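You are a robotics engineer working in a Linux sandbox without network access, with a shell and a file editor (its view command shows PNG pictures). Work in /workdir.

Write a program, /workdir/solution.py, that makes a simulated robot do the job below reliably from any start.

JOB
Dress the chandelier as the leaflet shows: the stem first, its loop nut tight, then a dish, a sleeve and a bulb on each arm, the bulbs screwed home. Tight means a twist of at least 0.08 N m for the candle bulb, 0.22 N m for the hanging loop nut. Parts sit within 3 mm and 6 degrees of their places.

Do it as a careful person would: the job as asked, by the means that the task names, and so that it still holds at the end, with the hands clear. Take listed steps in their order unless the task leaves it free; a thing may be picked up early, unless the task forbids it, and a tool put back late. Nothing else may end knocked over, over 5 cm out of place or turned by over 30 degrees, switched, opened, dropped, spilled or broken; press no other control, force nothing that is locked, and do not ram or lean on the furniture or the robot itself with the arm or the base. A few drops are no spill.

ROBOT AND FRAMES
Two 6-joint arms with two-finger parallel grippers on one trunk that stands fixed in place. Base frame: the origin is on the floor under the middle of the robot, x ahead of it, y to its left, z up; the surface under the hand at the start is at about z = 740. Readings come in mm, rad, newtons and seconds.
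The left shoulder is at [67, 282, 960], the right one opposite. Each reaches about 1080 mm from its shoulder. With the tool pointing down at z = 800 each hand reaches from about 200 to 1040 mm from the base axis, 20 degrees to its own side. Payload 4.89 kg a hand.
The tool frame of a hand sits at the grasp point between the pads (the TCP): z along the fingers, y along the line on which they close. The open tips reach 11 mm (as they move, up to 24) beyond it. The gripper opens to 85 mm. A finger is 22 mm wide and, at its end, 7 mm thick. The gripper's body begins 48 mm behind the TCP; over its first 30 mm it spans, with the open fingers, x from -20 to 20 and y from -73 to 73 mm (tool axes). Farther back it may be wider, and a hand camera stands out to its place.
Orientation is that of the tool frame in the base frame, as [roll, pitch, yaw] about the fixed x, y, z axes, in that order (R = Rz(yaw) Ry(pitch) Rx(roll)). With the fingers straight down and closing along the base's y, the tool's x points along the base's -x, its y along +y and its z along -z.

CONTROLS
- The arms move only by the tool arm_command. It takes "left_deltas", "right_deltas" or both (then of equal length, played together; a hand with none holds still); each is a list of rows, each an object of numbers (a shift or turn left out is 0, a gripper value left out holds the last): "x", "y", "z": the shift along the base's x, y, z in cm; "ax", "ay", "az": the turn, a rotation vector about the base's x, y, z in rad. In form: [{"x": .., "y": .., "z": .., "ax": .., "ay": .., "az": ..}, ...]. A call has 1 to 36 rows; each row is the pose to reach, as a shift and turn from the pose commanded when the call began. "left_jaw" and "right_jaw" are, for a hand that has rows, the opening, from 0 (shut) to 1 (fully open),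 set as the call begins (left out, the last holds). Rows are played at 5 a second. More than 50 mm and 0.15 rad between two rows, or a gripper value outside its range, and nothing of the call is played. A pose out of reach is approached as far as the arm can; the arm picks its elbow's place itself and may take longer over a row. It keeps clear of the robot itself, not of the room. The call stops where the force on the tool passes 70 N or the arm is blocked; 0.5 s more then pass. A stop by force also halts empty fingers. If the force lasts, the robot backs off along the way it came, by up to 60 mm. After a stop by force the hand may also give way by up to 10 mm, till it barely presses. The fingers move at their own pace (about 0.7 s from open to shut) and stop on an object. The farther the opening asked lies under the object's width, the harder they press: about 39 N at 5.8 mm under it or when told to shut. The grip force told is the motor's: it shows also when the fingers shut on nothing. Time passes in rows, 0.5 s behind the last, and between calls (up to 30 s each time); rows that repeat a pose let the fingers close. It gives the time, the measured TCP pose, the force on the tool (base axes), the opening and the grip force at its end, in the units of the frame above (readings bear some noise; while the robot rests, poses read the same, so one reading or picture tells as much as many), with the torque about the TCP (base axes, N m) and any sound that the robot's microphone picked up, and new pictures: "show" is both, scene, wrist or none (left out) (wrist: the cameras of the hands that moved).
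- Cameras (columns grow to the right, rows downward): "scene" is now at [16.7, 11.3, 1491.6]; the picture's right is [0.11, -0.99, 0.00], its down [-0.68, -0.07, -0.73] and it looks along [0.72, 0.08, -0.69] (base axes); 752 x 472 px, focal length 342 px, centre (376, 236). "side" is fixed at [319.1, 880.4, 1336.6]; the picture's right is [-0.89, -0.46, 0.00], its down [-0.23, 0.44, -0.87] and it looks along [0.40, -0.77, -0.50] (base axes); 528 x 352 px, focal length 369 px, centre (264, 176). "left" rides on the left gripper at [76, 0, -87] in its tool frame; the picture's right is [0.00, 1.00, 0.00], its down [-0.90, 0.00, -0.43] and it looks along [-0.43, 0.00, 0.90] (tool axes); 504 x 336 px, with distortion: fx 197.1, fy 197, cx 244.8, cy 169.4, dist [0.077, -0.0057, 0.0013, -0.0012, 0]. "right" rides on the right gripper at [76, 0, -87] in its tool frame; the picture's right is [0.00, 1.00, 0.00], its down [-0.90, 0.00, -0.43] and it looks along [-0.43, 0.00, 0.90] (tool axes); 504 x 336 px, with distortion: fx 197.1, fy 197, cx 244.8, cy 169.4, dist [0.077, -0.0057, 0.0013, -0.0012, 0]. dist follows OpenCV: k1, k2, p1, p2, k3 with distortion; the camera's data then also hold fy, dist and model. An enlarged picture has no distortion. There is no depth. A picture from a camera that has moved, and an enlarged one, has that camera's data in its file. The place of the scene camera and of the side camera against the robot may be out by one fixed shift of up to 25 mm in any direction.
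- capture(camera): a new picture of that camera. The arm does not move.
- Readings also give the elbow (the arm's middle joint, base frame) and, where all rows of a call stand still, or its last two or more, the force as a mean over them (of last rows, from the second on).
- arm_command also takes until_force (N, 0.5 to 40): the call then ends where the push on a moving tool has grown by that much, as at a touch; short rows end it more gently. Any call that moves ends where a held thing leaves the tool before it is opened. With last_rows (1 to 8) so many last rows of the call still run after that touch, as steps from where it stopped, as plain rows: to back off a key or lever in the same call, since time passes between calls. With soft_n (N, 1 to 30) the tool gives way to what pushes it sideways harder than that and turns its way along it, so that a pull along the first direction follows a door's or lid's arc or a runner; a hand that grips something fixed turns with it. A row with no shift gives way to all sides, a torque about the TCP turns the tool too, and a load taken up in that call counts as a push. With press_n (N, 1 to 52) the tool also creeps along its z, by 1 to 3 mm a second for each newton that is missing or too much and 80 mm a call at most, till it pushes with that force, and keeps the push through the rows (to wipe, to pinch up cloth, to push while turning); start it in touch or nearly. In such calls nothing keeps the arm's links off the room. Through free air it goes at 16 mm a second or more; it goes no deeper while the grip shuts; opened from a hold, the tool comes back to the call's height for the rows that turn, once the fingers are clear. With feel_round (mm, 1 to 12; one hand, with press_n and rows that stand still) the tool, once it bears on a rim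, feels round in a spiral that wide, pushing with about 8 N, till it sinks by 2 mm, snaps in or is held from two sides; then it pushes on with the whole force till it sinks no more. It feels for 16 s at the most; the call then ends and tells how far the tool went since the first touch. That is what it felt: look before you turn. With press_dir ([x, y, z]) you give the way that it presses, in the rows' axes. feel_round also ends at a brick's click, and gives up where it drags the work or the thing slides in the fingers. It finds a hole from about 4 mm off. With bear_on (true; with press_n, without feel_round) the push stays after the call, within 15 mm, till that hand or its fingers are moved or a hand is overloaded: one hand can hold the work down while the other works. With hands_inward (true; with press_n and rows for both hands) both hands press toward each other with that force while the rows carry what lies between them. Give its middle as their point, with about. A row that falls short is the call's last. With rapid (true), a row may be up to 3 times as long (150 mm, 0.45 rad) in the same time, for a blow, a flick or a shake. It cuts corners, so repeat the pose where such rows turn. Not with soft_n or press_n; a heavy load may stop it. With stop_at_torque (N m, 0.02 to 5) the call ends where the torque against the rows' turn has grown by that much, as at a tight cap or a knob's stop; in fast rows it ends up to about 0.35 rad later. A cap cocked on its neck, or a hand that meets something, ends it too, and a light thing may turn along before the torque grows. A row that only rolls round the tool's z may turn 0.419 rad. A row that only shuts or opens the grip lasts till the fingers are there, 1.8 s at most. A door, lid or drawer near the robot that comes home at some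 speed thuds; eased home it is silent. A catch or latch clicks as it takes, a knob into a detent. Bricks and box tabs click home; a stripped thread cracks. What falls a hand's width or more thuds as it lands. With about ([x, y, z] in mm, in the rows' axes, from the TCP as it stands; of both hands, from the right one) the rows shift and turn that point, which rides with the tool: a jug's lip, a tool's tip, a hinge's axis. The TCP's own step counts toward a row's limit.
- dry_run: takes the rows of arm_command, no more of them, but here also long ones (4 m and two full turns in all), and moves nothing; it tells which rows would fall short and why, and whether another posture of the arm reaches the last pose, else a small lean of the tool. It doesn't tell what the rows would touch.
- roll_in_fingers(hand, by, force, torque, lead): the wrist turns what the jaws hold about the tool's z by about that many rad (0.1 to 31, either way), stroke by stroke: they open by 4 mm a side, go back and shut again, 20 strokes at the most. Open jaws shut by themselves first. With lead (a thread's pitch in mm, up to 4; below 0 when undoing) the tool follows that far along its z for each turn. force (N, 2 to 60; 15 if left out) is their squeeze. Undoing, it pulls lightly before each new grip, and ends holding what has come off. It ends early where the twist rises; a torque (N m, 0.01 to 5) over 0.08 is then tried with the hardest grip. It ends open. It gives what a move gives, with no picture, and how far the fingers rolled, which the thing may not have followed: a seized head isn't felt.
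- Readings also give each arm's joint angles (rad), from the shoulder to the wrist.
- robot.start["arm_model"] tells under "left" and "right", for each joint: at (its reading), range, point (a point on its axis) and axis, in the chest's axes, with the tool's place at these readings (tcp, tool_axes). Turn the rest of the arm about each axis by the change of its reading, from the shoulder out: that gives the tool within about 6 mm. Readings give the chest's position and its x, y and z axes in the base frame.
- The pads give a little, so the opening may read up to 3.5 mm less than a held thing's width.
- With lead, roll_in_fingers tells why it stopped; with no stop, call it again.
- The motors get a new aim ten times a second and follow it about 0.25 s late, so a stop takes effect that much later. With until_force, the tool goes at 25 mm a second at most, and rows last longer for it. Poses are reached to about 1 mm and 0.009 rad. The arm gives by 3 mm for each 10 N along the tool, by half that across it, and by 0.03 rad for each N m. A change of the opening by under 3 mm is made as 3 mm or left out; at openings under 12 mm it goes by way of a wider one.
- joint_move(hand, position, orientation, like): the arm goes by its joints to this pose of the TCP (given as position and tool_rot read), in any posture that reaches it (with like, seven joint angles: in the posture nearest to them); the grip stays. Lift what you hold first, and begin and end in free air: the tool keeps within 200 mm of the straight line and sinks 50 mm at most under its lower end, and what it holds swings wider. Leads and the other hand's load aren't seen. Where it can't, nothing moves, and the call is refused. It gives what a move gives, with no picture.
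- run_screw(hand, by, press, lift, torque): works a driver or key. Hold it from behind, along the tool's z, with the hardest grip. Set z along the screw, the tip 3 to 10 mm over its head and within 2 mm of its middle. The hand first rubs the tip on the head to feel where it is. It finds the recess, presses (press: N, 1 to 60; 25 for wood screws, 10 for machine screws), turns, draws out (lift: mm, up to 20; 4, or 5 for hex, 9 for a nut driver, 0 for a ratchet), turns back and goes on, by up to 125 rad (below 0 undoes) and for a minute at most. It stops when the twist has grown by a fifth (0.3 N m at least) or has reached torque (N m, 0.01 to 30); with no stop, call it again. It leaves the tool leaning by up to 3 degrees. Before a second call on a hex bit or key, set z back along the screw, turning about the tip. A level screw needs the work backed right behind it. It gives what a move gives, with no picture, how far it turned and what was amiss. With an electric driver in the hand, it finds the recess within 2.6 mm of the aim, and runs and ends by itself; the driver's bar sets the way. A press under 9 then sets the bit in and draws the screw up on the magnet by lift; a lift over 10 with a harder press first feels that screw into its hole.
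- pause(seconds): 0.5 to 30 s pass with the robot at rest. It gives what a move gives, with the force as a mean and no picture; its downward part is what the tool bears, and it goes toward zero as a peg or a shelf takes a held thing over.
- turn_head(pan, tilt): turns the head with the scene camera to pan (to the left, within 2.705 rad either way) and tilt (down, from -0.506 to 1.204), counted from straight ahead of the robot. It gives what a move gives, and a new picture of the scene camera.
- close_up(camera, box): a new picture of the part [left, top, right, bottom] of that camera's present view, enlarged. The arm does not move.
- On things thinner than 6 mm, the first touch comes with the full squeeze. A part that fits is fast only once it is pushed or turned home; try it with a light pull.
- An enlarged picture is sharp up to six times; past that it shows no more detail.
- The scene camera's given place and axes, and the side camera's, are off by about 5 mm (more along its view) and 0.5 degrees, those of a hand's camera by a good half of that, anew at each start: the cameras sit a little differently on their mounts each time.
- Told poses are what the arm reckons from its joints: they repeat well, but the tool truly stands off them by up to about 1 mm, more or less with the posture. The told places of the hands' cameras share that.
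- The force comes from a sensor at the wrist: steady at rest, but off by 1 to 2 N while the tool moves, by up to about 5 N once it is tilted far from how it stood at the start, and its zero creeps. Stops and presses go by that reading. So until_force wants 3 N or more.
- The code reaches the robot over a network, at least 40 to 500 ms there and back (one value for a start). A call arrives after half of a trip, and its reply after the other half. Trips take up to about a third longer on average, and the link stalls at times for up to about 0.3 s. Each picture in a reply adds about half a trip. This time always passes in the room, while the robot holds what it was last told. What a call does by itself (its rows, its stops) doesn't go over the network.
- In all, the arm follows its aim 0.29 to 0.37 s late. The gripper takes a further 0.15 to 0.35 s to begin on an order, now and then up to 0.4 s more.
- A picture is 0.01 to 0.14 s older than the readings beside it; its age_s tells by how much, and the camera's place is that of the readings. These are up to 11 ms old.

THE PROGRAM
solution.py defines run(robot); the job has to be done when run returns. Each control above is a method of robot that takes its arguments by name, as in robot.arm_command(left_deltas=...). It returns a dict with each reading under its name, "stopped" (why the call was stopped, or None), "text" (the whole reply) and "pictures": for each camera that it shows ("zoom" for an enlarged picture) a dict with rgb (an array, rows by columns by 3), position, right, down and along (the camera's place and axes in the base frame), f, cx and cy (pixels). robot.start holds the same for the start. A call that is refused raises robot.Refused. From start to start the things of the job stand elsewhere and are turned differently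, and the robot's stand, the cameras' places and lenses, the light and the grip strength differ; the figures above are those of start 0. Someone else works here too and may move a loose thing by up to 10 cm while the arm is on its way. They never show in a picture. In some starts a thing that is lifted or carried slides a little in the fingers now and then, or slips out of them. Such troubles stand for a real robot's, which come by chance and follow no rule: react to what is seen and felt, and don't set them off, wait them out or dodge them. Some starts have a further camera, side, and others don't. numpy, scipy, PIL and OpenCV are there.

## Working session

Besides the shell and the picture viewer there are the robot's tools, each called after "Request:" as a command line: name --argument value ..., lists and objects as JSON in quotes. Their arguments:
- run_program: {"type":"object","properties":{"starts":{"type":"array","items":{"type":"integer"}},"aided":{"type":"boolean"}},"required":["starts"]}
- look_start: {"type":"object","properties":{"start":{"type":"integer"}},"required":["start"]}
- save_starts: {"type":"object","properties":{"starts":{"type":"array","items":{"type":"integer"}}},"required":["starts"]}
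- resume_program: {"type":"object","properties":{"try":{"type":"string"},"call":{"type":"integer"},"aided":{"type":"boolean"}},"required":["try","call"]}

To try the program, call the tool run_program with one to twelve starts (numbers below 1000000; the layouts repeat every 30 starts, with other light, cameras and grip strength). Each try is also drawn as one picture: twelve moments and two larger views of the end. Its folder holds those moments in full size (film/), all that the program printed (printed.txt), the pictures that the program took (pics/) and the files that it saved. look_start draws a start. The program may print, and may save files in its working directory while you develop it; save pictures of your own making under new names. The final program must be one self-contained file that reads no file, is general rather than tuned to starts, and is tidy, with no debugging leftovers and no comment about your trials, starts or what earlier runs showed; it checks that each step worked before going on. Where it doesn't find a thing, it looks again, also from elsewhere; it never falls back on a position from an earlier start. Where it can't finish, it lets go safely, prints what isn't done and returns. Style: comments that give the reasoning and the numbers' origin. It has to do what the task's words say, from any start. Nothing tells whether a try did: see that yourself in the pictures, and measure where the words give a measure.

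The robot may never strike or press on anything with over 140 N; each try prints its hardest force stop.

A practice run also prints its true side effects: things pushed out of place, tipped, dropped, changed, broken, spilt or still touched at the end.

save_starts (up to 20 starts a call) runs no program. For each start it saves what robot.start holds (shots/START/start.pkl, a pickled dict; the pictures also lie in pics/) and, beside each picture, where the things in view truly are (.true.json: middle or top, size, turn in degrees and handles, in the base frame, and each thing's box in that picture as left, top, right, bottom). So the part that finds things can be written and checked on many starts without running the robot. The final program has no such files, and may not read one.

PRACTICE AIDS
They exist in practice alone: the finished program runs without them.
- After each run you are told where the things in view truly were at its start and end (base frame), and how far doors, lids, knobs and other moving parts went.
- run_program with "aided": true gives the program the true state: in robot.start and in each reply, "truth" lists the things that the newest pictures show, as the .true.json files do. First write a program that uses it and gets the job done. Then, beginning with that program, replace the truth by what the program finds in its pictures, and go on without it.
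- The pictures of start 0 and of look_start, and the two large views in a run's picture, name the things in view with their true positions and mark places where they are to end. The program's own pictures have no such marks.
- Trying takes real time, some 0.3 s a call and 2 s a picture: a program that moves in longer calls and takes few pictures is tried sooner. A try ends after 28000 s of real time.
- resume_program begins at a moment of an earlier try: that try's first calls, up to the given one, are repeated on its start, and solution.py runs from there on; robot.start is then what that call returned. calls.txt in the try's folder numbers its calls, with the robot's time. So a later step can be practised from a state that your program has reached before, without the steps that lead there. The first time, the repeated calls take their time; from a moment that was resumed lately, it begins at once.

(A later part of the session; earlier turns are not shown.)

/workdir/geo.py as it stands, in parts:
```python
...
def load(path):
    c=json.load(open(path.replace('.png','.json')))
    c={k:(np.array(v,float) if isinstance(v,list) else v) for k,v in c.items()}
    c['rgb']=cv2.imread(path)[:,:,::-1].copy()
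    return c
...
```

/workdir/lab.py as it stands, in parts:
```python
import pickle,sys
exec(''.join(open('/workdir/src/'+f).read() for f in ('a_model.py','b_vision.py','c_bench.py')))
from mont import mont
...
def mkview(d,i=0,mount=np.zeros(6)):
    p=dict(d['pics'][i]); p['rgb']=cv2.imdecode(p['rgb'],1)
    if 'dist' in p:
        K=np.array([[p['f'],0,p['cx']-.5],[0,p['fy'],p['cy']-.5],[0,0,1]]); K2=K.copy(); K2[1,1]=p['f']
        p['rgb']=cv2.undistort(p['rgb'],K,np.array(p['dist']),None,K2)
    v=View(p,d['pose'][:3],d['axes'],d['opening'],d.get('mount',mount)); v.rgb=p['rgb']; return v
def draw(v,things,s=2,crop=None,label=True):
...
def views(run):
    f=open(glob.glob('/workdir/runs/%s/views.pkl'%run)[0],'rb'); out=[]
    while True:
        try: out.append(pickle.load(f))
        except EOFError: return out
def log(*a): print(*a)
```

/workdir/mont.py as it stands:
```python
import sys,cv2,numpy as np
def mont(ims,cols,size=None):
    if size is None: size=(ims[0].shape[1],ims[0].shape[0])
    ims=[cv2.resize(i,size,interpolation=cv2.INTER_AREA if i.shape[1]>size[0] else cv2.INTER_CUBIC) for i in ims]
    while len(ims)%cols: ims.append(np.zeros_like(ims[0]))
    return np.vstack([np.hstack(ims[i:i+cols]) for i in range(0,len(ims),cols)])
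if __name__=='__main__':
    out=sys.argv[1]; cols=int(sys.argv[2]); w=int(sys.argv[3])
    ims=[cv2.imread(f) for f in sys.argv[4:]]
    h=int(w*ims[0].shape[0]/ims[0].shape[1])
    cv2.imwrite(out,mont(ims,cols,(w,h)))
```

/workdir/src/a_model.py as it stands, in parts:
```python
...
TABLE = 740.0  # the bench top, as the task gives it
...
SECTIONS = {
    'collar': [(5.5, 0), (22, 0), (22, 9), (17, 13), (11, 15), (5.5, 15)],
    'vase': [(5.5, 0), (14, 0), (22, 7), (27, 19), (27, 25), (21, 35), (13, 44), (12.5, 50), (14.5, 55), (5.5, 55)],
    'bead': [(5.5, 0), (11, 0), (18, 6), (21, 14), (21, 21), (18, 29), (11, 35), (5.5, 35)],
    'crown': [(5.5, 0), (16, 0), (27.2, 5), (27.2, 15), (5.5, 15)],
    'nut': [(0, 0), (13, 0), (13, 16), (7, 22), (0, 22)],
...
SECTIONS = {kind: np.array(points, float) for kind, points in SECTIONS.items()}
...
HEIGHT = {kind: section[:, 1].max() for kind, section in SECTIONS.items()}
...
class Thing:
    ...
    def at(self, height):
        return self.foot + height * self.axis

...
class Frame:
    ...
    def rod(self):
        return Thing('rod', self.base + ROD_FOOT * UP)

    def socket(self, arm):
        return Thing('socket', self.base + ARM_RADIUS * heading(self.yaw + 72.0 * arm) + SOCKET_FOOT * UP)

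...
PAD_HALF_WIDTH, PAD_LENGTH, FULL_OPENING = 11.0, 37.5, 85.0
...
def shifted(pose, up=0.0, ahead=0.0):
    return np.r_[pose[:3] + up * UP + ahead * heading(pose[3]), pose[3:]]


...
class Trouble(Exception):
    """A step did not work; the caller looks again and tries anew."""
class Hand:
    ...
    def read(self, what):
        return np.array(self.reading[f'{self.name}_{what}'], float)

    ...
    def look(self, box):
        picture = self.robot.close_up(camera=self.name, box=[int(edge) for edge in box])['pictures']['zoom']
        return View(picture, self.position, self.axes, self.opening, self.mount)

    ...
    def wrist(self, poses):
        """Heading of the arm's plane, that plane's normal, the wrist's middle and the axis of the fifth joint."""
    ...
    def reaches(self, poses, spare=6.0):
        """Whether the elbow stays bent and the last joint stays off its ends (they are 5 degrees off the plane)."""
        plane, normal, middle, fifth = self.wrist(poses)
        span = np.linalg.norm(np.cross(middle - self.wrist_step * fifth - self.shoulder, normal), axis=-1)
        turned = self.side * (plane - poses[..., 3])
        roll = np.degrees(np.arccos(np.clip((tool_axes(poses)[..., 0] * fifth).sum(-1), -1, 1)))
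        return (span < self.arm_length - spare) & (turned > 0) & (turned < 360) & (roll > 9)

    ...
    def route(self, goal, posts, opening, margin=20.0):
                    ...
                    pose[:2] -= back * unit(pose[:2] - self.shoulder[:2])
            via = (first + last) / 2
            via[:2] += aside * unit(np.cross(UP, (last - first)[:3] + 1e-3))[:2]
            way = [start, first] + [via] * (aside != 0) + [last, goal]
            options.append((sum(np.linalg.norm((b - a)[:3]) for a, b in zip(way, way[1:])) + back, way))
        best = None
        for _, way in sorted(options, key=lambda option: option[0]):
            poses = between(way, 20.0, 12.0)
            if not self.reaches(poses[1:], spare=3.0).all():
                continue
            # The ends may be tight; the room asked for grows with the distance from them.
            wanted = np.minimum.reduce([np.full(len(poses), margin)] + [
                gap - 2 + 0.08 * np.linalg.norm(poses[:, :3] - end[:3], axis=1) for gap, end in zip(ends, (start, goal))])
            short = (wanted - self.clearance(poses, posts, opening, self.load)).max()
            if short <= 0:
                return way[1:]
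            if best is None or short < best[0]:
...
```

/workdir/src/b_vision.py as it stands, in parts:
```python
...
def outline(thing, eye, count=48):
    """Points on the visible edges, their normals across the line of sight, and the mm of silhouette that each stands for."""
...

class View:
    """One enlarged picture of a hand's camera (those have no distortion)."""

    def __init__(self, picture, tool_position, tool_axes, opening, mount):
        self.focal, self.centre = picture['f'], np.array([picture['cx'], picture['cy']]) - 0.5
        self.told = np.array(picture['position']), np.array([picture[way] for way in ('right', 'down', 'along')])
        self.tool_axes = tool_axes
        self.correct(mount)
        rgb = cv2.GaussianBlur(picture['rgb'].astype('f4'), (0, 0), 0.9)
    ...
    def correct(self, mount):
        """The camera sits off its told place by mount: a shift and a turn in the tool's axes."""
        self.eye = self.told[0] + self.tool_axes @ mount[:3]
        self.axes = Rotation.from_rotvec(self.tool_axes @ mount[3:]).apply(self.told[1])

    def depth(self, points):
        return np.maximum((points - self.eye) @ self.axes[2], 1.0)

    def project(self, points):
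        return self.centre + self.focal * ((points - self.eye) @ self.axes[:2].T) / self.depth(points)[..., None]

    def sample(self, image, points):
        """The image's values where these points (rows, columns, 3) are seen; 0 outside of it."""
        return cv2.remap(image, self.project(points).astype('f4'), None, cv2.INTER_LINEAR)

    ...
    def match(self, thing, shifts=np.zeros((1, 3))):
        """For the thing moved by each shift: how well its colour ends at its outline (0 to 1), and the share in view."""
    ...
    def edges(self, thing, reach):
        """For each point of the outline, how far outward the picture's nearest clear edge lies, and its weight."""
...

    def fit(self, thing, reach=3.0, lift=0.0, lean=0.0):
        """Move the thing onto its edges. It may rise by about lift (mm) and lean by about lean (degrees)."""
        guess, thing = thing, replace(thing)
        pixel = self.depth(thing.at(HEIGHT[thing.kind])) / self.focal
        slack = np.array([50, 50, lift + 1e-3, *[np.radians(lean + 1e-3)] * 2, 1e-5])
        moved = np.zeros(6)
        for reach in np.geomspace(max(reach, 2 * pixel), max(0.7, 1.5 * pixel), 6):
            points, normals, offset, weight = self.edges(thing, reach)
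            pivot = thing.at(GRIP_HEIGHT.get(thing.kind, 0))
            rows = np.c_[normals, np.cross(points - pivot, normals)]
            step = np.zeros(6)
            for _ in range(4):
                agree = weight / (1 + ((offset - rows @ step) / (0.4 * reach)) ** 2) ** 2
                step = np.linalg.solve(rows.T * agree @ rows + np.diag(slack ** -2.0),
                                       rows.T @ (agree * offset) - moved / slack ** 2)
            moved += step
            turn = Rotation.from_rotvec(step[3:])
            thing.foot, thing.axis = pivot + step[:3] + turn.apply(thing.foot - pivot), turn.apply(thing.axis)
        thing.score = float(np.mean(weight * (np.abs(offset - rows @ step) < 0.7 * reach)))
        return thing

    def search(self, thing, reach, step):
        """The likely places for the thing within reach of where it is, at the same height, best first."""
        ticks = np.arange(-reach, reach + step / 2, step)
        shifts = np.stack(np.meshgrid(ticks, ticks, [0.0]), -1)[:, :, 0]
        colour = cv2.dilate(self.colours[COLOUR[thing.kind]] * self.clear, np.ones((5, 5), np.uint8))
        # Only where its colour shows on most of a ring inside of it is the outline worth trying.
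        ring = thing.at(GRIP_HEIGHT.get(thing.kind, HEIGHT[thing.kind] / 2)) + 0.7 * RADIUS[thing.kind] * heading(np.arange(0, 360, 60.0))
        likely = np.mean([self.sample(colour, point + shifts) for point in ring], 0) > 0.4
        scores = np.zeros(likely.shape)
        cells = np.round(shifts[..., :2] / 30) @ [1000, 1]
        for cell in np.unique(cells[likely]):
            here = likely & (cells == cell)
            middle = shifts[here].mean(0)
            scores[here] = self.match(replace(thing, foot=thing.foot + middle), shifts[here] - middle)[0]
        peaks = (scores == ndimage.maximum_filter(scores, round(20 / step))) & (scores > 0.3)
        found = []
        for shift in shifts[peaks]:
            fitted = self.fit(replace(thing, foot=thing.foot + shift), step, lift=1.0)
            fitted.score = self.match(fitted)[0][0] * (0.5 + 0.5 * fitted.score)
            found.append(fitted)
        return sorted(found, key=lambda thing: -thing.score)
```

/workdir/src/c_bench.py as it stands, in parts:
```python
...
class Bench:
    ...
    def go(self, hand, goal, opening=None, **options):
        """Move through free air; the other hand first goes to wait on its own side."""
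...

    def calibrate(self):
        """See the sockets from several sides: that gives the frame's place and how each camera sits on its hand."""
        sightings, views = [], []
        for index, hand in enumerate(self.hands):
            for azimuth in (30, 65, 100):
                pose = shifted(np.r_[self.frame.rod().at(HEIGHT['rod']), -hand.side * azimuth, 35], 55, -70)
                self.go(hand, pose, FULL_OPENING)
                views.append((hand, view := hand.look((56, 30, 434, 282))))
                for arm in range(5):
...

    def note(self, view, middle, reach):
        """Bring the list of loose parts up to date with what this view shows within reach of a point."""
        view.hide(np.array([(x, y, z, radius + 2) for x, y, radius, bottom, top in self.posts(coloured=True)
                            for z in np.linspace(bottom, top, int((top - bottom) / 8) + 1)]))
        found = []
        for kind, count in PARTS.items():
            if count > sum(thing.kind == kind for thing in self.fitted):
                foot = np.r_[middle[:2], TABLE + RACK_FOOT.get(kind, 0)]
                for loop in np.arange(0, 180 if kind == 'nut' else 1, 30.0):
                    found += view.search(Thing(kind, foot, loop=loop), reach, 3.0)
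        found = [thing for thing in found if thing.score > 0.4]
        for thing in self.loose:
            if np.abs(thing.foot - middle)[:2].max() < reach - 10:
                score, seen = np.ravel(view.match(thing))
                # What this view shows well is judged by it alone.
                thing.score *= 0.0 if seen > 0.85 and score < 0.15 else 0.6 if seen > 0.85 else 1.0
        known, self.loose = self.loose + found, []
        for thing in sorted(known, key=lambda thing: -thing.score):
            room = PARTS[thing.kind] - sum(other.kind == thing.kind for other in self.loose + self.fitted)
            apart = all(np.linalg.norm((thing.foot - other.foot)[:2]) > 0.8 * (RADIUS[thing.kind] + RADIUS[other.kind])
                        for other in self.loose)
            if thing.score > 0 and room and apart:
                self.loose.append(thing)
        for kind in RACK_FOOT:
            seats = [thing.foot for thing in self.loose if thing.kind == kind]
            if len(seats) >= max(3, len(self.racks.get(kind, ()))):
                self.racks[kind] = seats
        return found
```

Request:
run_program --starts '[3,6,8,17]' --aided true

```text
start 3: the program crashed; ended at 32 s after 15 calls; force stops 0; side effects: none; picture: runs/009_start3/film.png
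truly, at the start (base frame, mm): blue drip dish middle [712.0, 220.0, 748.0], turned -90.0 degrees; candle sleeve middle [890.0, 419.0, 778.0], turned -90.0 degrees; blue drip dish middle [689.0, 321.0, 748.0], turned -107.0 degrees; candle sleeve middle [890.0, 355.0, 778.0], turned -90.0 degrees; blue drip dish middle [693.0, 405.0, 748.0], turned -80.0 degrees; candle sleeve middle [890.0, 291.0, 778.0], turned -90.0 degrees; blue drip dish middle [811.0, 235.0, 748.0], turned -101.0 degrees; candle sleeve middle [950.0, 387.0, 778.0], turned -90.0 degrees; blue drip dish middle [780.0, 372.0, 748.0], turned -64.0 degrees; candle sleeve middle [950.0, 323.0, 778.0], turned -90.0 degrees; brass collar middle [801.0, -168.0, 747.0], turned -88.0 degrees; blue pottery vase middle [686.0, -273.0, 767.0], turned -112.0 degrees; white china bead middle [774.0, -254.0, 757.0], turned -88.0 degrees; brass crown middle [729.0, -90.0, 748.0], turned -64.0 degrees; candle bulb middle [890.0, -231.0, 791.0], turned -90.0 degrees; candle bulb middle [890.0, -295.0, 791.0], turned -90.0 degrees
truly, at the end (base frame, mm): blue drip dish middle [712.0, 220.0, 748.0], turned -90.0 degrees; candle sleeve middle [890.0, 419.0, 778.0], turned -90.0 degrees; blue drip dish middle [689.0, 321.0, 748.0], turned -107.0 degrees; candle sleeve middle [890.0, 355.0, 778.0], turned -90.0 degrees; blue drip dish middle [693.0, 405.0, 748.0], turned -80.0 degrees; candle sleeve middle [890.0, 291.0, 778.0], turned -90.0 degrees; blue drip dish middle [811.0, 235.0, 748.0], turned -101.0 degrees; candle sleeve middle [950.0, 387.0, 778.0], turned -90.0 degrees; blue drip dish middle [780.0, 372.0, 748.0], turned -64.0 degrees; candle sleeve middle [950.0, 323.0, 778.0], turned -90.0 degrees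; brass collar middle [801.0, -168.0, 747.0], turned -88.0 degrees; blue pottery vase middle [686.0, -273.0, 767.0], turned -112.0 degrees; white china bead middle [774.0, -254.0, 757.0], turned -88.0 degrees; brass crown middle [729.0, -90.0, 748.0], turned -64.0 degrees; candle bulb middle [890.0, -231.0, 791.0], turned -90.0 degrees; candle bulb middle [890.0, -295.0, 791.0], turned -90.0 degrees
16 Frame(base=array([839.1,  33.5, 740. ]), yaw=np.float64(0.0)) 3
Traceback (most recent call last):
  File "solution.py", line 731, in run
    cv=b.calibrate()
  File "solution.py", line 641, in calibrate
    self.go(hand, pose, FULL_OPENING)
    ~~~~~~~^^^^^^^^^^^^^^^^^^^^^^^^^^
  File "solution.py", line 607, in go
    way = hand.route(goal, self.posts(), max(hand.opening, opening or 0))
  File "solution.py", line 372, in route
    raise Trouble(f'no clear way for the {self.name} hand')
<run_path>.Trouble: no clear way for the right hand

start 6: the program ran to its end; ended at 116 s after 53 calls; force stops 0; side effects: none; picture: runs/009_start6/film.png
truly, at the start (base frame, mm): blue drip dish middle [828.0, 166.0, 748.0], turned -121.0 degrees; candle sleeve middle [890.0, 419.0, 778.0], turned -90.0 degrees; blue drip dish middle [704.0, 289.0, 748.0], turned -106.0 degrees; candle sleeve middle [890.0, 355.0, 778.0], turned -90.0 degrees; blue drip dish middle [829.0, 492.0, 748.0], turned -80.0 degrees; candle sleeve middle [890.0, 291.0, 778.0], turned -90.0 degrees; blue drip dish middle [718.0, 188.0, 748.0], turned -103.0 degrees; candle sleeve middle [950.0, 387.0, 778.0], turned -90.0 degrees; blue drip dish middle [801.0, 408.0, 748.0], turned -91.0 degrees; candle sleeve middle [950.0, 323.0, 778.0], turned -90.0 degrees; brass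 collar middle [822.0, -248.0, 747.0], turned -89.0 degrees; blue pottery vase middle [723.0, -272.0, 767.0], turned -71.0 degrees; white china bead middle [732.0, -401.0, 757.0], turned -98.0 degrees; brass crown middle [921.0, -115.0, 748.0], turned -108.0 degrees; candle bulb middle [890.0, -231.0, 791.0], turned -90.0 degrees; candle bulb middle [890.0, -295.0, 791.0], turned -90.0 degrees
truly, at the end (base frame, mm): blue drip dish middle [828.0, 166.0, 748.0], turned -121.0 degrees; candle sleeve middle [890.0, 419.0, 778.0], turned -90.0 degrees; blue drip dish middle [704.0, 289.0, 748.0], turned -106.0 degrees; candle sleeve middle [890.0, 355.0, 778.0], turned -90.0 degrees; blue drip dish middle [829.0, 492.0, 748.0], turned -80.0 degrees; candle sleeve middle [890.0, 291.0, 778.0], turned -90.0 degrees; blue drip dish middle [718.0, 188.0, 748.0], turned -103.0 degrees; candle sleeve middle [950.0, 387.0, 778.0], turned -90.0 degrees; blue drip dish middle [801.0, 408.0, 748.0], turned -91.0 degrees; candle sleeve middle [950.0, 323.0, 778.0], turned -90.0 degrees; brass collar middle [822.0, -248.0, 747.0], turned -89.0 degrees; blue pottery vase middle [723.0, -272.0, 767.0], turned -71.0 degrees; white china bead middle [732.0, -401.0, 757.0], turned -98.0 degrees; brass crown middle [921.0, -115.0, 748.0], turned -108.0 degrees; candle bulb middle [890.0, -231.0, 791.0], turned -90.0 degrees; candle bulb middle [890.0, -295.0, 791.0], turned -90.0 degrees
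16 Frame(base=array([839.8,  31. , 740. ]), yaw=np.float64(0.0)) 3
39 calib Frame(base=array([839.3,  29.9, 740. ]), yaw=np.float64(-0.18298450898177757)) [[-2.8 -1.4 -2.4 -0.5  0.4 -0.3], [ 0.9 -0.4  0.3  0.3 -0.1  0.2]] 21 rms 0.66
39 [collar[ 822.3 -254.4  739.6] s0.92, crown[ 921.  -115.4  739.7] s0.90, bulb[ 887.7 -359.7  744. ] s0.86, bulb[ 888.4 -296.3  743.9] s0.84, bulb[ 947.5 -328.2  743.8] s0.83, bulb[ 948.2 -264.4  743.8] s0.83, bead[ 731.2 -400.7  739.3] s0.80, nut[ 822.1 -322.1  740.1] s0.77 loop120, sleeve[888.9 416.6 747.7] s0.71, bulb[ 890.4 -236.4  743.8] s0.67, vase[ 723.5 -271.6  739.7] s0.66, dish[716.8 185.1 740.3] s0.61, dish[826.4 163.3 740. ] s0.59, dish[702.7 284.5 739.9] s0.59, sleeve[887.7 286.8 747.8] s0.56, sleeve[887.2 349.8 747.7] s0.56, dish[828.1 488.5 739.9] s0.53, dish[799.1 401.3 739.4] s0.52, sleeve[946.6 318.2 747.9] s0.49, sleeve[946.1 381.1 747.8] s0.44]

start 8: the program crashed; ended at 38 s after 15 calls; force stops 0; side effects: none; picture: runs/009_start8/film.png
truly, at the start (base frame, mm): blue drip dish middle [734.0, 187.0, 748.0], turned -81.0 degrees; candle sleeve middle [890.0, 419.0, 778.0], turned -90.0 degrees; blue drip dish middle [721.0, 273.0, 748.0], turned -75.0 degrees; candle sleeve middle [890.0, 355.0, 778.0], turned -90.0 degrees; blue drip dish middle [705.0, 380.0, 748.0], turned -109.0 degrees; candle sleeve middle [890.0, 291.0, 778.0], turned -90.0 degrees; blue drip dish middle [874.0, 216.0, 748.0], turned -102.0 degrees; candle sleeve middle [950.0, 387.0, 778.0], turned -90.0 degrees; blue drip dish middle [818.0, 299.0, 748.0], turned -92.0 degrees; candle sleeve middle [950.0, 323.0, 778.0], turned -90.0 degrees; brass collar middle [705.0, -161.0, 747.0], turned -108.0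 degrees; blue pottery vase middle [732.0, -274.0, 767.0], turned -93.0 degrees; white china bead middle [815.0, -416.0, 757.0], turned -82.0 degrees; brass crown middle [786.0, -155.0, 748.0], turned -72.0 degrees; candle bulb middle [890.0, -231.0, 791.0], turned -90.0 degrees; candle bulb middle [890.0, -295.0, 791.0], turned -90.0 degrees
truly, at the end (base frame, mm): blue drip dish middle [734.0, 187.0, 748.0], turned -81.0 degrees; candle sleeve middle [890.0, 419.0, 778.0], turned -90.0 degrees; blue drip dish middle [721.0, 273.0, 748.0], turned -75.0 degrees; candle sleeve middle [890.0, 355.0, 778.0], turned -90.0 degrees; blue drip dish middle [705.0, 380.0, 748.0], turned -109.0 degrees; candle sleeve middle [890.0, 291.0, 778.0], turned -90.0 degrees; blue drip dish middle [874.0, 216.0, 748.0], turned -102.0 degrees; candle sleeve middle [950.0, 387.0, 778.0], turned -90.0 degrees; blue drip dish middle [818.0, 299.0, 748.0], turned -92.0 degrees; candle sleeve middle [950.0, 323.0, 778.0], turned -90.0 degrees; brass collar middle [705.0, -161.0, 747.0], turned -108.0 degrees; blue pottery vase middle [732.0, -274.0, 767.0], turned -93.0 degrees; white china bead middle [815.0, -416.0, 757.0], turned -82.0 degrees; brass crown middle [786.0, -155.0, 748.0], turned -72.0 degrees; candle bulb middle [890.0, -231.0, 791.0], turned -90.0 degrees; candle bulb middle [890.0, -295.0, 791.0], turned -90.0 degrees
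19 Frame(base=array([839.4,  34.1, 740. ]), yaw=np.float64(0.0)) 3
Traceback (most recent call last):
  File "solution.py", line 731, in run
    cv=b.calibrate()
  File "solution.py", line 641, in calibrate
    self.go(hand, pose, FULL_OPENING)
    ~~~~~~~^^^^^^^^^^^^^^^^^^^^^^^^^^
  File "solution.py", line 607, in go
    way = hand.route(goal, self.posts(), max(hand.opening, opening or 0))
  File "solution.py", line 372, in route
    raise Trouble(f'no clear way for the {self.name} hand')
<run_path>.Trouble: no clear way for the right hand

start 17: the program ran to its end; ended at 117 s after 53 calls; force stops 0; side effects: none; picture: runs/009_start17/film.png
truly, at the start (base frame, mm): blue drip dish middle [683.0, 216.0, 748.0], turned -90.0 degrees; candle sleeve middle [890.0, 419.0, 778.0], turned -90.0 degrees; blue drip dish middle [703.0, 340.0, 748.0], turned -88.0 degrees; candle sleeve middle [890.0, 355.0, 778.0], turned -90.0 degrees; blue drip dish middle [704.0, 419.0, 748.0], turned -83.0 degrees; candle sleeve middle [890.0, 291.0, 778.0], turned -90.0 degrees; blue drip dish middle [789.0, 280.0, 748.0], turned -118.0 degrees; candle sleeve middle [950.0, 387.0, 778.0], turned -90.0 degrees; blue drip dish middle [790.0, 395.0, 748.0], turned -93.0 degrees; candle sleeve middle [950.0, 323.0, 778.0], turned -90.0 degrees; brass collar middle [711.0, -104.0, 747.0], turned -84.0 degrees; blue pottery vase middle [709.0, -272.0, 767.0], turned -102.0 degrees; white china bead middle [782.0, -411.0, 757.0], turned -88.0 degrees; brass crown middle [853.0, -145.0, 748.0], turned -111.0 degrees; candle bulb middle [890.0, -231.0, 791.0], turned -90.0 degrees; candle bulb middle [890.0, -295.0, 791.0], turned -90.0 degrees
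truly, at the end (base frame, mm): blue drip dish middle [683.0, 216.0, 748.0], turned -90.0 degrees; candle sleeve middle [890.0, 419.0, 778.0], turned -90.0 degrees; blue drip dish middle [703.0, 340.0, 748.0], turned -88.0 degrees; candle sleeve middle [890.0, 355.0, 778.0], turned -90.0 degrees; blue drip dish middle [704.0, 419.0, 748.0], turned -83.0 degrees; candle sleeve middle [890.0, 291.0, 778.0], turned -90.0 degrees; blue drip dish middle [789.0, 280.0, 748.0], turned -118.0 degrees; candle sleeve middle [950.0, 387.0, 778.0], turned -90.0 degrees; blue drip dish middle [790.0, 395.0, 748.0], turned -93.0 degrees; candle sleeve middle [950.0, 323.0, 778.0], turned -90.0 degrees; brass collar middle [711.0, -104.0, 747.0], turned -84.0 degrees; blue pottery vase middle [709.0, -272.0, 767.0], turned -102.0 degrees; white china bead middle [782.0, -411.0, 757.0], turned -88.0 degrees; brass crown middle [853.0, -145.0, 748.0], turned -111.0 degrees; candle bulb middle [890.0, -231.0, 791.0], turned -90.0 degrees; candle bulb middle [890.0, -295.0, 791.0], turned -90.0 degrees
17 Frame(base=array([840.1,  31.7, 740. ]), yaw=np.float64(0.0)) 3
41 calib Frame(base=array([840.2,  30.9, 740. ]), yaw=np.float64(-0.11324272636020871)) [[-2.4  0.1  0.3  0.1  0.4 -0.1], [ 1.   0.2  7.9 -0.1 -0.2  0.1]] 21 rms 0.37
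41 [crown[ 854.7 -143.   739.2] s0.95, collar[ 711.3 -104.   739.5] s0.88, bead[ 782.  -410.8  739.5] s0.88, bulb[ 889.2 -359.2  744.1] s0.87, bulb[ 949.3 -327.4  743.9] s0.86, bulb[ 889.3 -295.5  744.1] s0.85, bulb[ 949.8 -263.5  743.7] s0.84, vase[ 709.2 -271.2  739.7] s0.78, nut[ 813.8 -331.4  740.2] s0.72 loop120, sleeve[890.5 419.9 747.8] s0.71, bulb[ 891.2 -227.9  743.8] s0.69, dish[703.4 340.8 740.2] s0.68, sleeve[890.7 292.  748. ] s0.66, sleeve[890.5 356.1 748. ] s0.64, dish[703.9 419.8 740.4] s0.64, dish[683.3 216.7 740.3] s0.63, dish[790.  280.6 740.2] s0.63, dish[790.6 396.6 739.8] s0.62, sleeve[950.8 324.4 748.1] s0.59, sleeve[950.6 388.5 748.1] s0.40]
```

```bash
cd /workdir && cat > t5.py <<'E'
from lab import *
for s in (1,3,8):
    class R: start=pickle.load(open(f'/workdir/shots/{s}/start.pkl','rb'))
    b=Bench(R); b.frame=Frame(np.array([840,30,740.]),0); h=b.hands[1]
    print(s,h.shoulder,h.arm_length,R.start['chest axes'][0])
    for az in (30,65,100): 
        p=shifted(np.r_[b.frame.rod().at(133),-h.side*az,35],55,-70); print(h.reaches(p),h.wrist(p)[0])
V=views('009_start17'); ims=[]
fr=Frame(np.array([840,30,740.]),0)
for d in V[3:9]:
    v=mkview(d); T=[]
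    for arm in range(5):
        for t in v.search(fr.socket(arm),12,2.)[:1]:
            f=v.fit(t,1.5,10)
            print(d['hand'],d['pose'][3].round(),arm,t.foot-fr.socket(arm).foot,'%.2f %.2f'%(t.score,v.match(t)[1][0]),f.foot-fr.socket(arm).foot); T.append(t)
    ims.append(draw(v,T))
cv2.imwrite('v/a.png',mont(ims,3,(660,436)))
E
python3 t5.py
```

```text
1 [  59.83 -419.92  959.9 ] 817.0259250785429 [1.0, -0.0004, 0.0]
True 18.7842464949487
True 10.192660356378752
True 7.602828421718147
3 [  59.8 -420.1  960.2] 817.0564969850639 [1.0, 0.0, 0.0]
True 18.807125839032224
True 10.211837669347506
True 7.618805614699113
8 [  59.73 -420.02  959.9 ] 817.0278419517879 [1.0, -0.0004, 0.0]
True 18.80269282611866
True 10.208886131756604
True 7.61658612625136
left -30.0 0 [ 0.26 -0.35 -0.11] 0.50 1.00 [ 0.57 -0.4  -0.57]
left -30.0 1 [1.97 1.79 0.3 ] 0.41 1.00 [-2.48 -2.27 11.05]
left -30.0 2 [-2.72  0.88  0.17] 0.34 1.00 [ 0.48 -1.08 13.12]
left -30.0 3 [-0.   -0.51  0.09] 0.58 0.76 [0.26 0.04 1.49]
left -30.0 4 [-0.07 -0.21  0.07] 0.67 1.00 [-0.13 -0.1   0.27]
left -65.0 0 [-0.19  0.04  0.01] 0.50 1.00 [-0.25  0.06  0.06]
left -65.0 1 [-0.73  0.26 -0.01] 0.30 0.77 [-0.41  0.65 -1.45]
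left -65.0 2 [-0.55  0.05  0.11] 0.46 1.00 [-0.02 -0.12  1.88]
left -65.0 3 [-0.41  0.17  0.15] 0.69 1.00 [-0.19  0.55  0.89]
left -65.0 4 [-0.57  0.2   0.08] 0.73 1.00 [-0.71  0.61  0.7 ]
left -100.0 0 [ 1.83 -0.05  0.28] 0.38 1.00 [-3.88  2.45 11.46]
left -100.0 1 [-0.34  3.71  0.11] 0.39 1.00 [-1.59 -0.69 14.16]
left -100.0 2 [-0.91  0.61 -0.01] 0.38 0.69 [-0.91  0.62 -0.01]
left -100.0 3 [-0.7   0.82  0.05] 0.68 1.00 [-0.58  0.96  0.32]
left -100.0 4 [-0.95  0.81  0.1 ] 0.72 1.00 [-1.01  1.35  0.87]
right 30.0 0 [ 0.05 -0.35  0.66] 0.61 1.00 [-3.97 -1.06  7.09]
right 30.0 1 [-2.41  2.65  0.69] 0.64 1.00 [-4.35 -1.24  7.5 ]
right 30.0 2 [-5.19  1.32  0.38] 0.52 0.71 [-3.75 -1.68  8.44]
right 30.0 3 [-7.98 -3.15  0.03] 0.44 0.92 [-6.71 -2.35  5.16]
right 30.0 4 [-2.32 -3.27  0.49] 0.69 1.00 [-6.22  1.2  12.12]
right 65.0 0 [ 1.38 -2.12  0.75] 0.60 1.00 [-2.43 -3.19  7.47]
right 65.0 1 [-0.8   0.95  0.82] 0.69 1.00 [-3.13 -4.96 10.23]
right 65.0 2 [-4.03 -0.1   0.59] 0.61 1.00 [-1.6  -4.43  9.62]
right 65.0 3 [-3.96 -4.13  0.43] 0.59 1.00 [-0.95 -2.72 11.38]
right 65.0 4 [-1.45 -5.11  0.07] 0.54 0.72 [-3.   -2.8   7.49]
right 100.0 0 [ 3.09 -2.65  0.46] 0.63 1.00 [-1.4  -4.58 10.37]
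right 100.0 1 [1.2  0.5  0.78] 0.66 1.00 [ 0.   -5.    9.31]
right 100.0 2 [-2.75 -0.85  0.63] 0.63 1.00 [ 1.31 -4.84  9.41]
right 100.0 3 [-2.43 -3.96  0.33] 0.59 0.66 [ 1.44 -3.43  9.6 ]
right 100.0 4 [ 1.19 -5.19  0.31] 0.59 0.95 [-0.41 -2.45 10.51]
```

View /workdir/v/a.png

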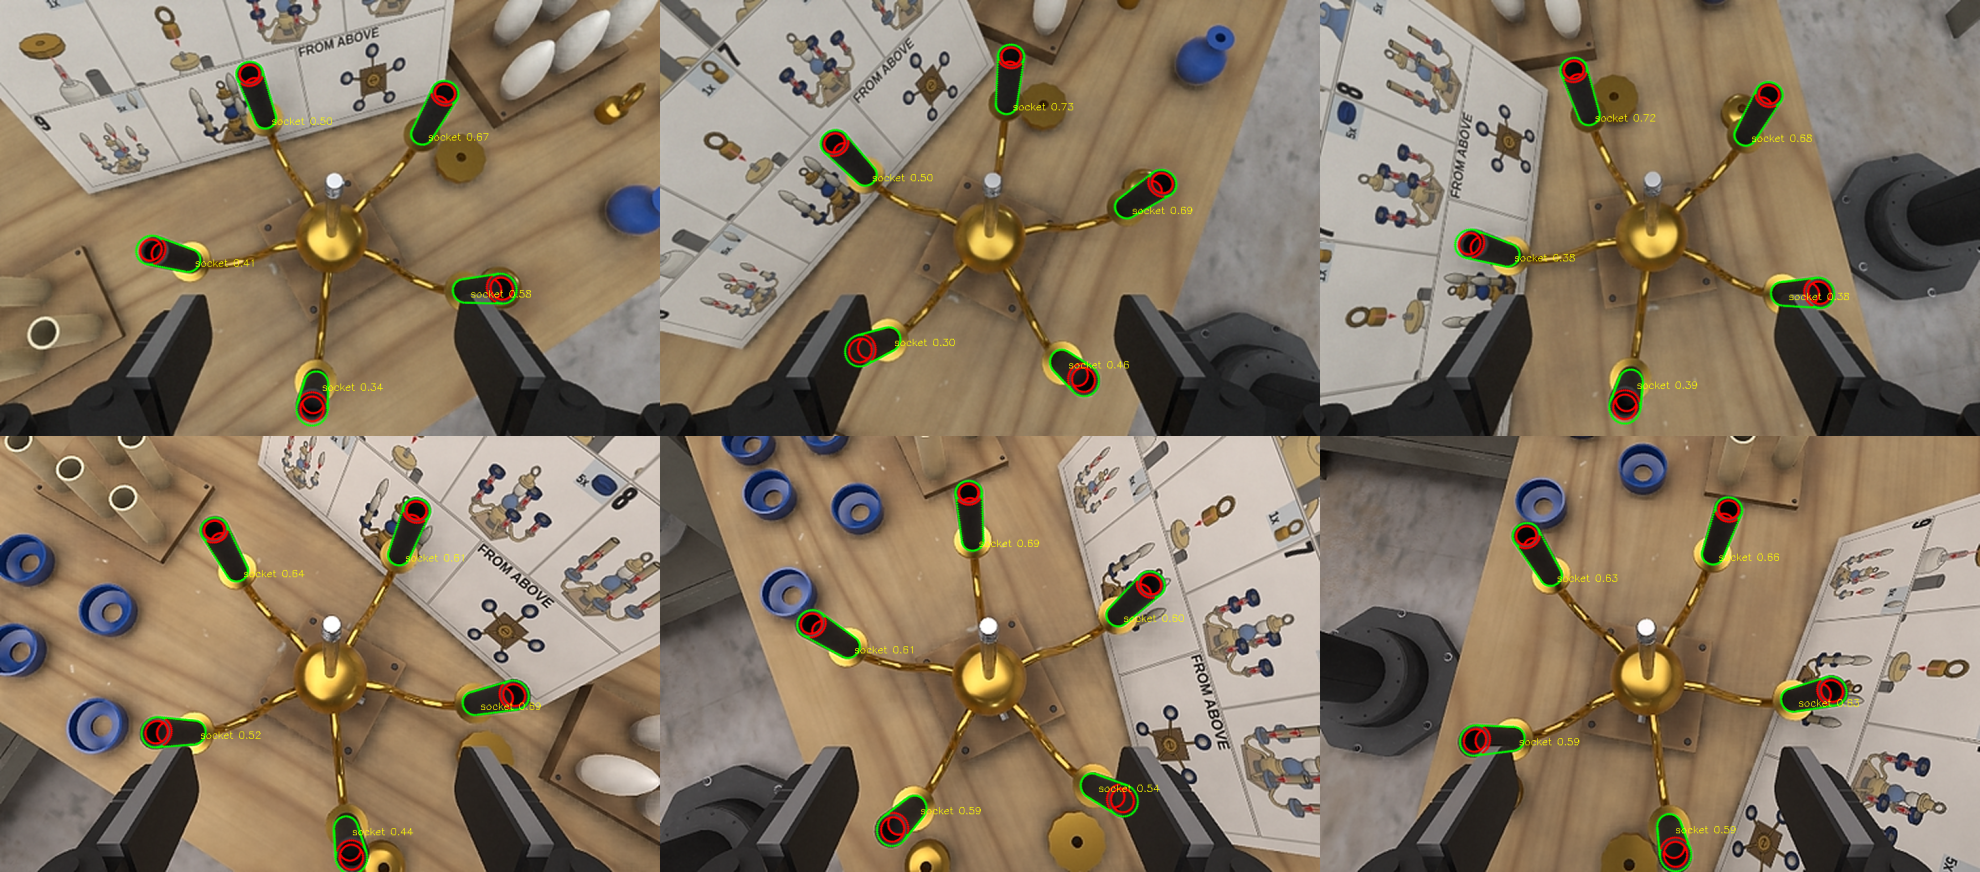

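```bash
cd /workdir && cat > ed.py <<'E'
class F:
    def __init__(s,p): s.p='/workdir/src/'+p; s.s=open(s.p).read()
    def rep(s,a,b):
        assert s.s.count(a)==1,(a,s.s.count(a)); s.s=s.s.replace(a,b); s.save()
    def cut(s,a,b,new):
        i=s.s.index(a); j=s.s.index(b,i) if b else len(s.s); s.s=s.s[:i]+new+s.s[j:]; s.save()
    def save(s): open(s.p,'w').write(s.s)
E
python3 - <<'E'
from ed import F
f=F('a_model.py')
f.rep("(turned < 360) & (roll > 9)","(turned < 360) & (roll > 5 + spare)")
f.rep("self.reaches(poses[1:], spare=3.0)","self.reaches(poses[1:], spare=2.0)")
f=F('b_vision.py')
f.cut("    def fit(self","        moved = np.zeros(6)",'''    def fit(self, thing, reach=3.0, lift=0.0, lean=0.0):
        """Move the thing onto its edges, by up to reach. It may rise by about lift (mm) and lean by about lean (degrees)."""
        pixel = self.depth(thing.at(HEIGHT[thing.kind])) / self.focal
        # Rims that lie within one another would trap a plain descent, so the whole reach is tried first.
        fine = max(0.5, pixel)
        shifts = grid(reach, fine).reshape(-1, 3)
        points, normals, _ = outline(thing, self.eye, 32)
        within, beyond = (self.sample(self.tones, points + shifts[:, None] + way * fine * normals) for way in (-1, 1))
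        contrast = np.linalg.norm(within - beyond, axis=2) / (within[..., 0] + beyond[..., 0] + 50)
        thing = replace(thing, foot=thing.foot + shifts[np.sqrt(np.minimum(contrast, 0.3)).sum(1).argmax()])
        slack = np.array([50, 50, lift + 1e-3, *[np.radians(lean + 1e-3)] * 2, 1e-5])
''')
f.rep("np.geomspace(max(reach, 2 * pixel), max(0.7, 1.5 * pixel), 6)","np.geomspace(max(1.2 + lean / 5, 2 * pixel), max(0.7, 1.5 * pixel), 5)")
f.rep('''        ticks = np.arange(-reach, reach + step / 2, step)
        shifts = np.stack(np.meshgrid(ticks, ticks, [0.0]), -1)[:, :, 0]
''','''        shifts = grid(reach, step)
''')
f.rep("class View:",'''def grid(reach, step):
    ticks = step * np.arange(-round(reach / step), round(reach / step) + 1)
    return np.stack(np.meshgrid(ticks, ticks, [0.0]), -1)[:, :, 0]


class View:''')
f=F('c_bench.py')
f.cut("    def calibrate(self)","    def note(self",'''    def calibrate(self, views):
        """Sockets seen from several sides give the frame's place and how each camera sits on its hand."""
        def misses(values):
            frame, mounts = Frame(np.r_[values[:2], TABLE], values[2]), values[3:].reshape(2, 6)
            # A camera sits a few mm and a third of a degree off; a sighting is good to about half a millimetre.
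            errors = list((mounts / [4, 4, 6, 0.005, 0.005, 0.005]).ravel())
            for index, view, arm, pixel in sightings:
                view.correct(mounts[index])
                top = frame.socket(arm).at(HEIGHT['socket'])
                errors += list((view.project(top) - pixel) * view.depth(top) / view.focal / 0.5)
            return errors

        values = np.r_[self.frame.base[:2], self.frame.yaw, np.zeros(12)]
        for reach in (10, 2):
            sightings = []
            for (index, view), arm in itertools.product(views, range(5)):
                socket = view.fit(self.frame.socket(arm), reach)
                if socket.score > 0.5 and view.match(socket)[1][0] > 0.7:
                    sightings.append((index, view, arm, view.project(socket.at(HEIGHT['socket']))))
            if min(sum(sighting[0] == index for sighting in sightings) for index in (0, 1)) < 6:
                raise Trouble('too few sockets were seen to measure the frame')
            result = optimize.least_squares(misses, values, x_scale='jac', loss='soft_l1')
            values = result.x
            self.frame = Frame(np.r_[values[:2], TABLE], values[2])
        for hand, mount in zip(self.hands, values[3:].reshape(2, 6)):
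            hand.mount = mount
        log('calib', self.frame.base, self.frame.yaw, [hand.mount * [1, 1, 1, 57, 57, 57] for hand in self.hands], len(sightings), 'rms', np.std(result.fun[12:]) * .5)

    def circle_frame(self):
        views = []
        for (index, hand), azimuth in itertools.product(enumerate(self.hands), (36, 68, 100)):
            self.go(hand, shifted(np.r_[self.frame.rod().at(HEIGHT['rod']), -hand.side * azimuth, 35], 55, -70), FULL_OPENING)
            views.append((index, hand.look((56, 30, 434, 282))))
        return views

''')
E
cat > t5.py <<'E'
from lab import *
for run in ('009_start6','009_start17'):
    V=views(run)
    class R: start=pickle.load(open(f'/workdir/shots/1/start.pkl','rb'))
    b=Bench(R); b.frame=Frame(np.array([839,33,740.]),0)
    vs=[(int(d['hand']=='right'),mkview(d)) for d in V[3:9]]
    b.calibrate(vs)
    acc={}
    for i,v in vs:
        v.correct(b.hands[i].mount); out=[]
        for arm in range(5):
            t=b.frame.socket(arm); f=v.fit(t,2); out.append('%s %.1f'%(np.round((f.foot-t.foot)[:2],1),f.score))
            P,N,o,w=v.edges(f,2.); r=np.linalg.norm((P-f.foot)[:,:2],axis=1); z=P[:,2]-f.foot[2]
            for rr,zz,oo,ww,n in zip(r,z,o,w,N):
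                if ww>.5: acc.setdefault((round(rr,1),round(zz) if zz<.1 or zz>65.9 or rr<9 else -1,int(np.sign(round(n[2],1)))),[]).append(oo)
        t=b.frame.rod(); f=v.fit(t,2,3)
        print(i,*out,'rod',f.foot-t.foot)
    for k in sorted(acc): print(k,len(acc[k]),np.percentile(acc[k],[25,50,75]))
E
python3 t5.py
```

```text
calib [839.46  29.33 740.  ] -0.15542037489658006 [array([ 0.91,  1.05, -3.44,  0.02, -0.08,  0.03]), array([ 2.06, -1.43, -1.16,  0.02, -0.22, -0.01])] 28 rms 0.21899995341721026
0 [0.1 0.2] 0.7 [0.1 0.3] 0.8 [0.  0.3] 0.7 [0.2 0.5] 0.7 [0.2 0.2] 0.7 rod [0.45 0.02 0.16]
0 [-0.1 -0.1] 0.7 [-0.1 -0. ] 0.6 [ 0.2 -0. ] 0.8 [-0. -0.] 0.8 [-0.1  0. ] 0.8 rod [ 0.26 -0.46  0.31]
0 [-0.2  0.2] 0.8 [-0.2  0.1] 0.7 [-0.2  0. ] 0.7 [-0.3 -0.2] 0.7 [-0.2  0. ] 0.8 rod [-0.13 -0.46 -0.04]
1 [ 0.3 -0.1] 0.8 [ 0.4 -0. ] 0.7 [ 0.3 -0.2] 0.7 [ 0.4 -0.1] 0.8 [ 0.3 -0. ] 0.8 rod [ 0.91  0.13 -0.35]
1 [ 0. -0.] 0.7 [0.  0.2] 0.7 [-0.1 -0.1] 0.8 [ 0.1 -0.2] 0.8 [-0.4  0.2] 0.5 rod [ 0.25  0.53 -0.61]
1 [-0.1 -0.7] 0.8 [ 0.  -0.1] 0.8 [-0.1 -0.5] 0.7 [-0.1 -0.6] 0.6 [-0.1 -0.4] 0.7 rod [-0.21  0.16 -1.2 ]
(np.float64(7.4), 50, -1) 341 [0.5  0.77 1.27]
(np.float64(7.4), 64, 0) 7 [-2.69 -2.56 -0.2 ]
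(np.float64(7.4), 65, 0) 7 [-2.67 -2.59 -1.35]
(np.float64(7.4), 66, -1) 467 [-2.5  -2.27 -1.91]
(np.float64(7.4), 66, 0) 27 [-2.71 -2.64 -2.44]
(np.float64(7.4), 66, 1) 557 [-0.16 -0.04  0.06]
(np.float64(10.0), -1, 0) 1259 [0.04 0.14 0.26]
(np.float64(10.0), 0, -1) 603 [-0.45 -0.3  -0.15]
(np.float64(10.0), 0, 0) 62 [-0.11 -0.04  0.06]
(np.float64(10.0), 66, -1) 619 [0.12 0.44 0.73]
(np.float64(10.0), 66, 0) 82 [0.13 0.24 0.34]
(np.float64(10.0), 66, 1) 683 [-0.03  0.11  0.25]
calib [840.12  30.78 740.  ] 0.01904036703134061 [array([-0.55, -1.5 , -0.05, -0.1 ,  0.05, -0.05]), array([ 0.93,  0.78,  8.64,  0.04, -0.26, -0.01])] 27 rms 0.13227451681048447
0 [ 0.2 -0.2] 0.7 [-0.   0.1] 0.8 [-0.2 -0.1] 0.7 [ 0.1 -0.2] 0.7 [ 0.  -0.1] 0.8 rod [ 0.12 -0.43  0.88]
0 [ 0.2 -0.1] 0.7 [-0.  0.] 0.5 [ 0.2 -0. ] 0.8 [0.1 0. ] 0.8 [-0.   0.1] 0.8 rod [-0.01 -0.58  0.81]
0 [-0.   0.1] 0.9 [0.1 0. ] 0.7 [ 0.1 -0. ] 0.7 [0.1 0.1] 0.7 [-0.2  0.2] 0.8 rod [-0.12 -0.5   0.17]
1 [ 0.  -0.1] 0.8 [-0.1 -0.1] 0.8 [-0. -0.] 0.8 [ 0.1 -0.1] 0.8 [-0.2  0. ] 0.9 rod [0.38 0.26 0.32]
1 [0.2 0.1] 0.8 [-0.   0.2] 0.8 [-0.2  0. ] 0.8 [-0.1 -0.2] 0.9 [-0.4 -0. ] 0.5 rod [0.15 0.64 0.04]
1 [ 0.1 -0. ] 0.9 [-0.   0.3] 0.8 [-0.  0.] 0.7 [-0.1  0. ] 0.8 [-0.2  0.3] 0.8 rod [-0.33  0.61  0.08]
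(np.float64(7.4), 50, -1) 367 [0.47 0.69 1.14]
(np.float64(7.4), 61, 0) 2 [-0.13 -0.1  -0.07]
(np.float64(7.4), 62, 0) 1 [-0.34 -0.34 -0.34]
(np.float64(7.4), 64, 0) 17 [-0.55 -0.26 -0.13]
(np.float64(7.4), 65, 0) 18 [-0.31 -0.15 -0.09]
(np.float64(7.4), 66, -1) 467 [-2.47 -2.07 -0.14]
(np.float64(7.4), 66, 0) 41 [-2.52 -0.47 -0.18]
(np.float64(7.4), 66, 1) 602 [-0.23 -0.08  0.03]
(np.float64(10.0), -1, 0) 1261 [0.11 0.23 0.35]
(np.float64(10.0), 0, -1) 620 [-0.35 -0.19 -0.04]
(np.float64(10.0), 0, 0) 63 [-0.02  0.14  0.26]
(np.float64(10.0), 66, -1) 623 [0.07 0.36 0.75]
(np.float64(10.0), 66, 0) 76 [0.17 0.29 0.44]
(np.float64(10.0), 66, 1) 654 [0.08 0.23 0.38]
```

```bash
cd /workdir && cat > t6.py <<'E'
from lab import *
import time
ims=[]; acc={}
for run in sys.argv[1:]:
    V=views(run)
    class R: start=pickle.load(open(f'/workdir/shots/1/start.pkl','rb'))
    b=Bench(R); b.frame=Frame(np.array([839,33,740.]),0)
    b.calibrate([(int(d['hand']=='right'),mkview(d)) for d in V[3:9]])
    for n,d in enumerate(V):
        d['mount']=b.hands[d['hand']=='right'].mount; v=mkview(d); t0=time.time()
        found=b.note(v,v.eye,500 if n<15 else 200)
        tr=[(t['name'].split()[-1],np.array(t['centre'])) for t in d['truth']]
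        out=[]
        for t in b.loose:
            if not any(t is f for f in found): continue
            e=min([(t.foot-c)[:2] for k,c in tr if k==t.kind],key=np.linalg.norm,default=np.array([99,99]))
            out.append('%s %.2f'%(t.kind[:3],t.score)+('' if np.linalg.norm(e)<1.5 or t.kind=='nut' or t.kind=='bulb' and np.linalg.norm(e)>50 else str(e.round())) +('L%d'%t.loop if t.kind=='nut' else ''))
            if n>=15 or n<3:
                P,N,o,w=v.edges(t,2.5); r=np.linalg.norm((P-t.foot)[:,:2],axis=1); z=P[:,2]-t.foot[2]; S=SECTIONS[t.kind]
                for rr,zz,oo,ww in zip(r,z,o,w):
                    k=np.argmin(np.hypot(*(S-[rr,zz]).T))
                    if ww>.7 and np.hypot(*(S[k]-[rr,zz]))<.1: acc.setdefault((t.kind,k,tuple(S[k].tolist())),[]).append(oo)
            if n>=15 and np.linalg.norm((t.foot-d['pose'][:3])[:2])<(20 if t.kind!='nut' else 150) :
                u,w=v.project(t.at(HEIGHT[t.kind]/2)); im=draw(v,[t],4,label=False); ims.append(cv2.getRectSubPix(im,(400,400),(4*u,4*w)))
        print(n,d['hand'][0],'%.1fs'%(time.time()-t0),len(b.loose),', '.join(out))
for k in sorted(acc):
    if len(acc[k])>25: print(k[0],k[2],len(acc[k]),np.percentile(acc[k],[25,50,75]))
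cv2.imwrite('v/a.png',mont(ims[:24],6,(330,330)))
E
python3 t6.py 009_start6 009_start17
```

```text
calib [839.46  29.33 740.  ] -0.15542037489658006 [array([ 0.91,  1.05, -3.44,  0.02, -0.08,  0.03]), array([ 2.06, -1.43, -1.16,  0.02, -0.22, -0.01])] 28 rms 0.21899995341721026
0 l 3.0s 10 sle 0.74, sle 0.73, dis 0.64, dis 0.63, sle 0.63, dis 0.62[-2.  0.], dis 0.61, dis 0.55, sle 0.53[-1. -1.], sle 0.51
1 r 3.9s 20 cro 0.90[-0. -2.], bul 0.85, bul 0.84[-1. -2.], bul 0.83[-1. -2.], bul 0.82, bul 0.81, bea 0.79, nut 0.78L120, col 0.72, vas 0.68
2 l 5.2s 20 col 0.92[-1. -1.], bul 0.68[-2. -1.], dis 0.62, dis 0.60, dis 0.60, dis 0.58, sle 0.58, sle 0.56[-0. -2.], sle 0.50[-1. -2.], sle 0.45[-1. -2.]
3 l 5.8s 20 col 0.91, bul 0.69, nut 0.68L120, dis 0.56, sle 0.52, bul 0.50[-2.  1.]
4 l 6.8s 20 col 0.88, vas 0.73, dis 0.66
5 l 6.1s 20 col 0.84, dis 0.69
6 r 5.8s 20 bul 0.87, dis 0.65, dis 0.64, dis 0.59, dis 0.54, sle 0.47[-0. -2.], sle 0.46[-0. -2.]
7 r 5.2s 20 dis 0.62, dis 0.52
8 r 5.1s 20 dis 0.53
9 r 5.0s 20 bul 0.88[-2. -1.], bul 0.87, bul 0.85, bul 0.85[-2. -1.], nut 0.84L120, bul 0.83, vas 0.71, col 0.67, dis 0.61, dis 0.52
10 r 5.7s 20 bul 0.92, bul 0.91, bul 0.89, cro 0.85, bul 0.85, bul 0.83[-1. -2.], nut 0.78L120, col 0.64Traceback (most recent call last):
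  File "/workdir/t6.py", line 11, in <module>
    found=b.note(v,v.eye,500 if n<15 else 200)
  File "<string>", line 689, in note
  File "<string>", line 570, in search
  File "<string>", line 508, in match
  File "<string>", line 495, in sample
cv2.error: OpenCV(4.12.0) /io/opencv/modules/imgproc/src/imgwarp.cpp:1703: error: (-215:Assertion failed) !_map1.empty() in function 'remap'
```

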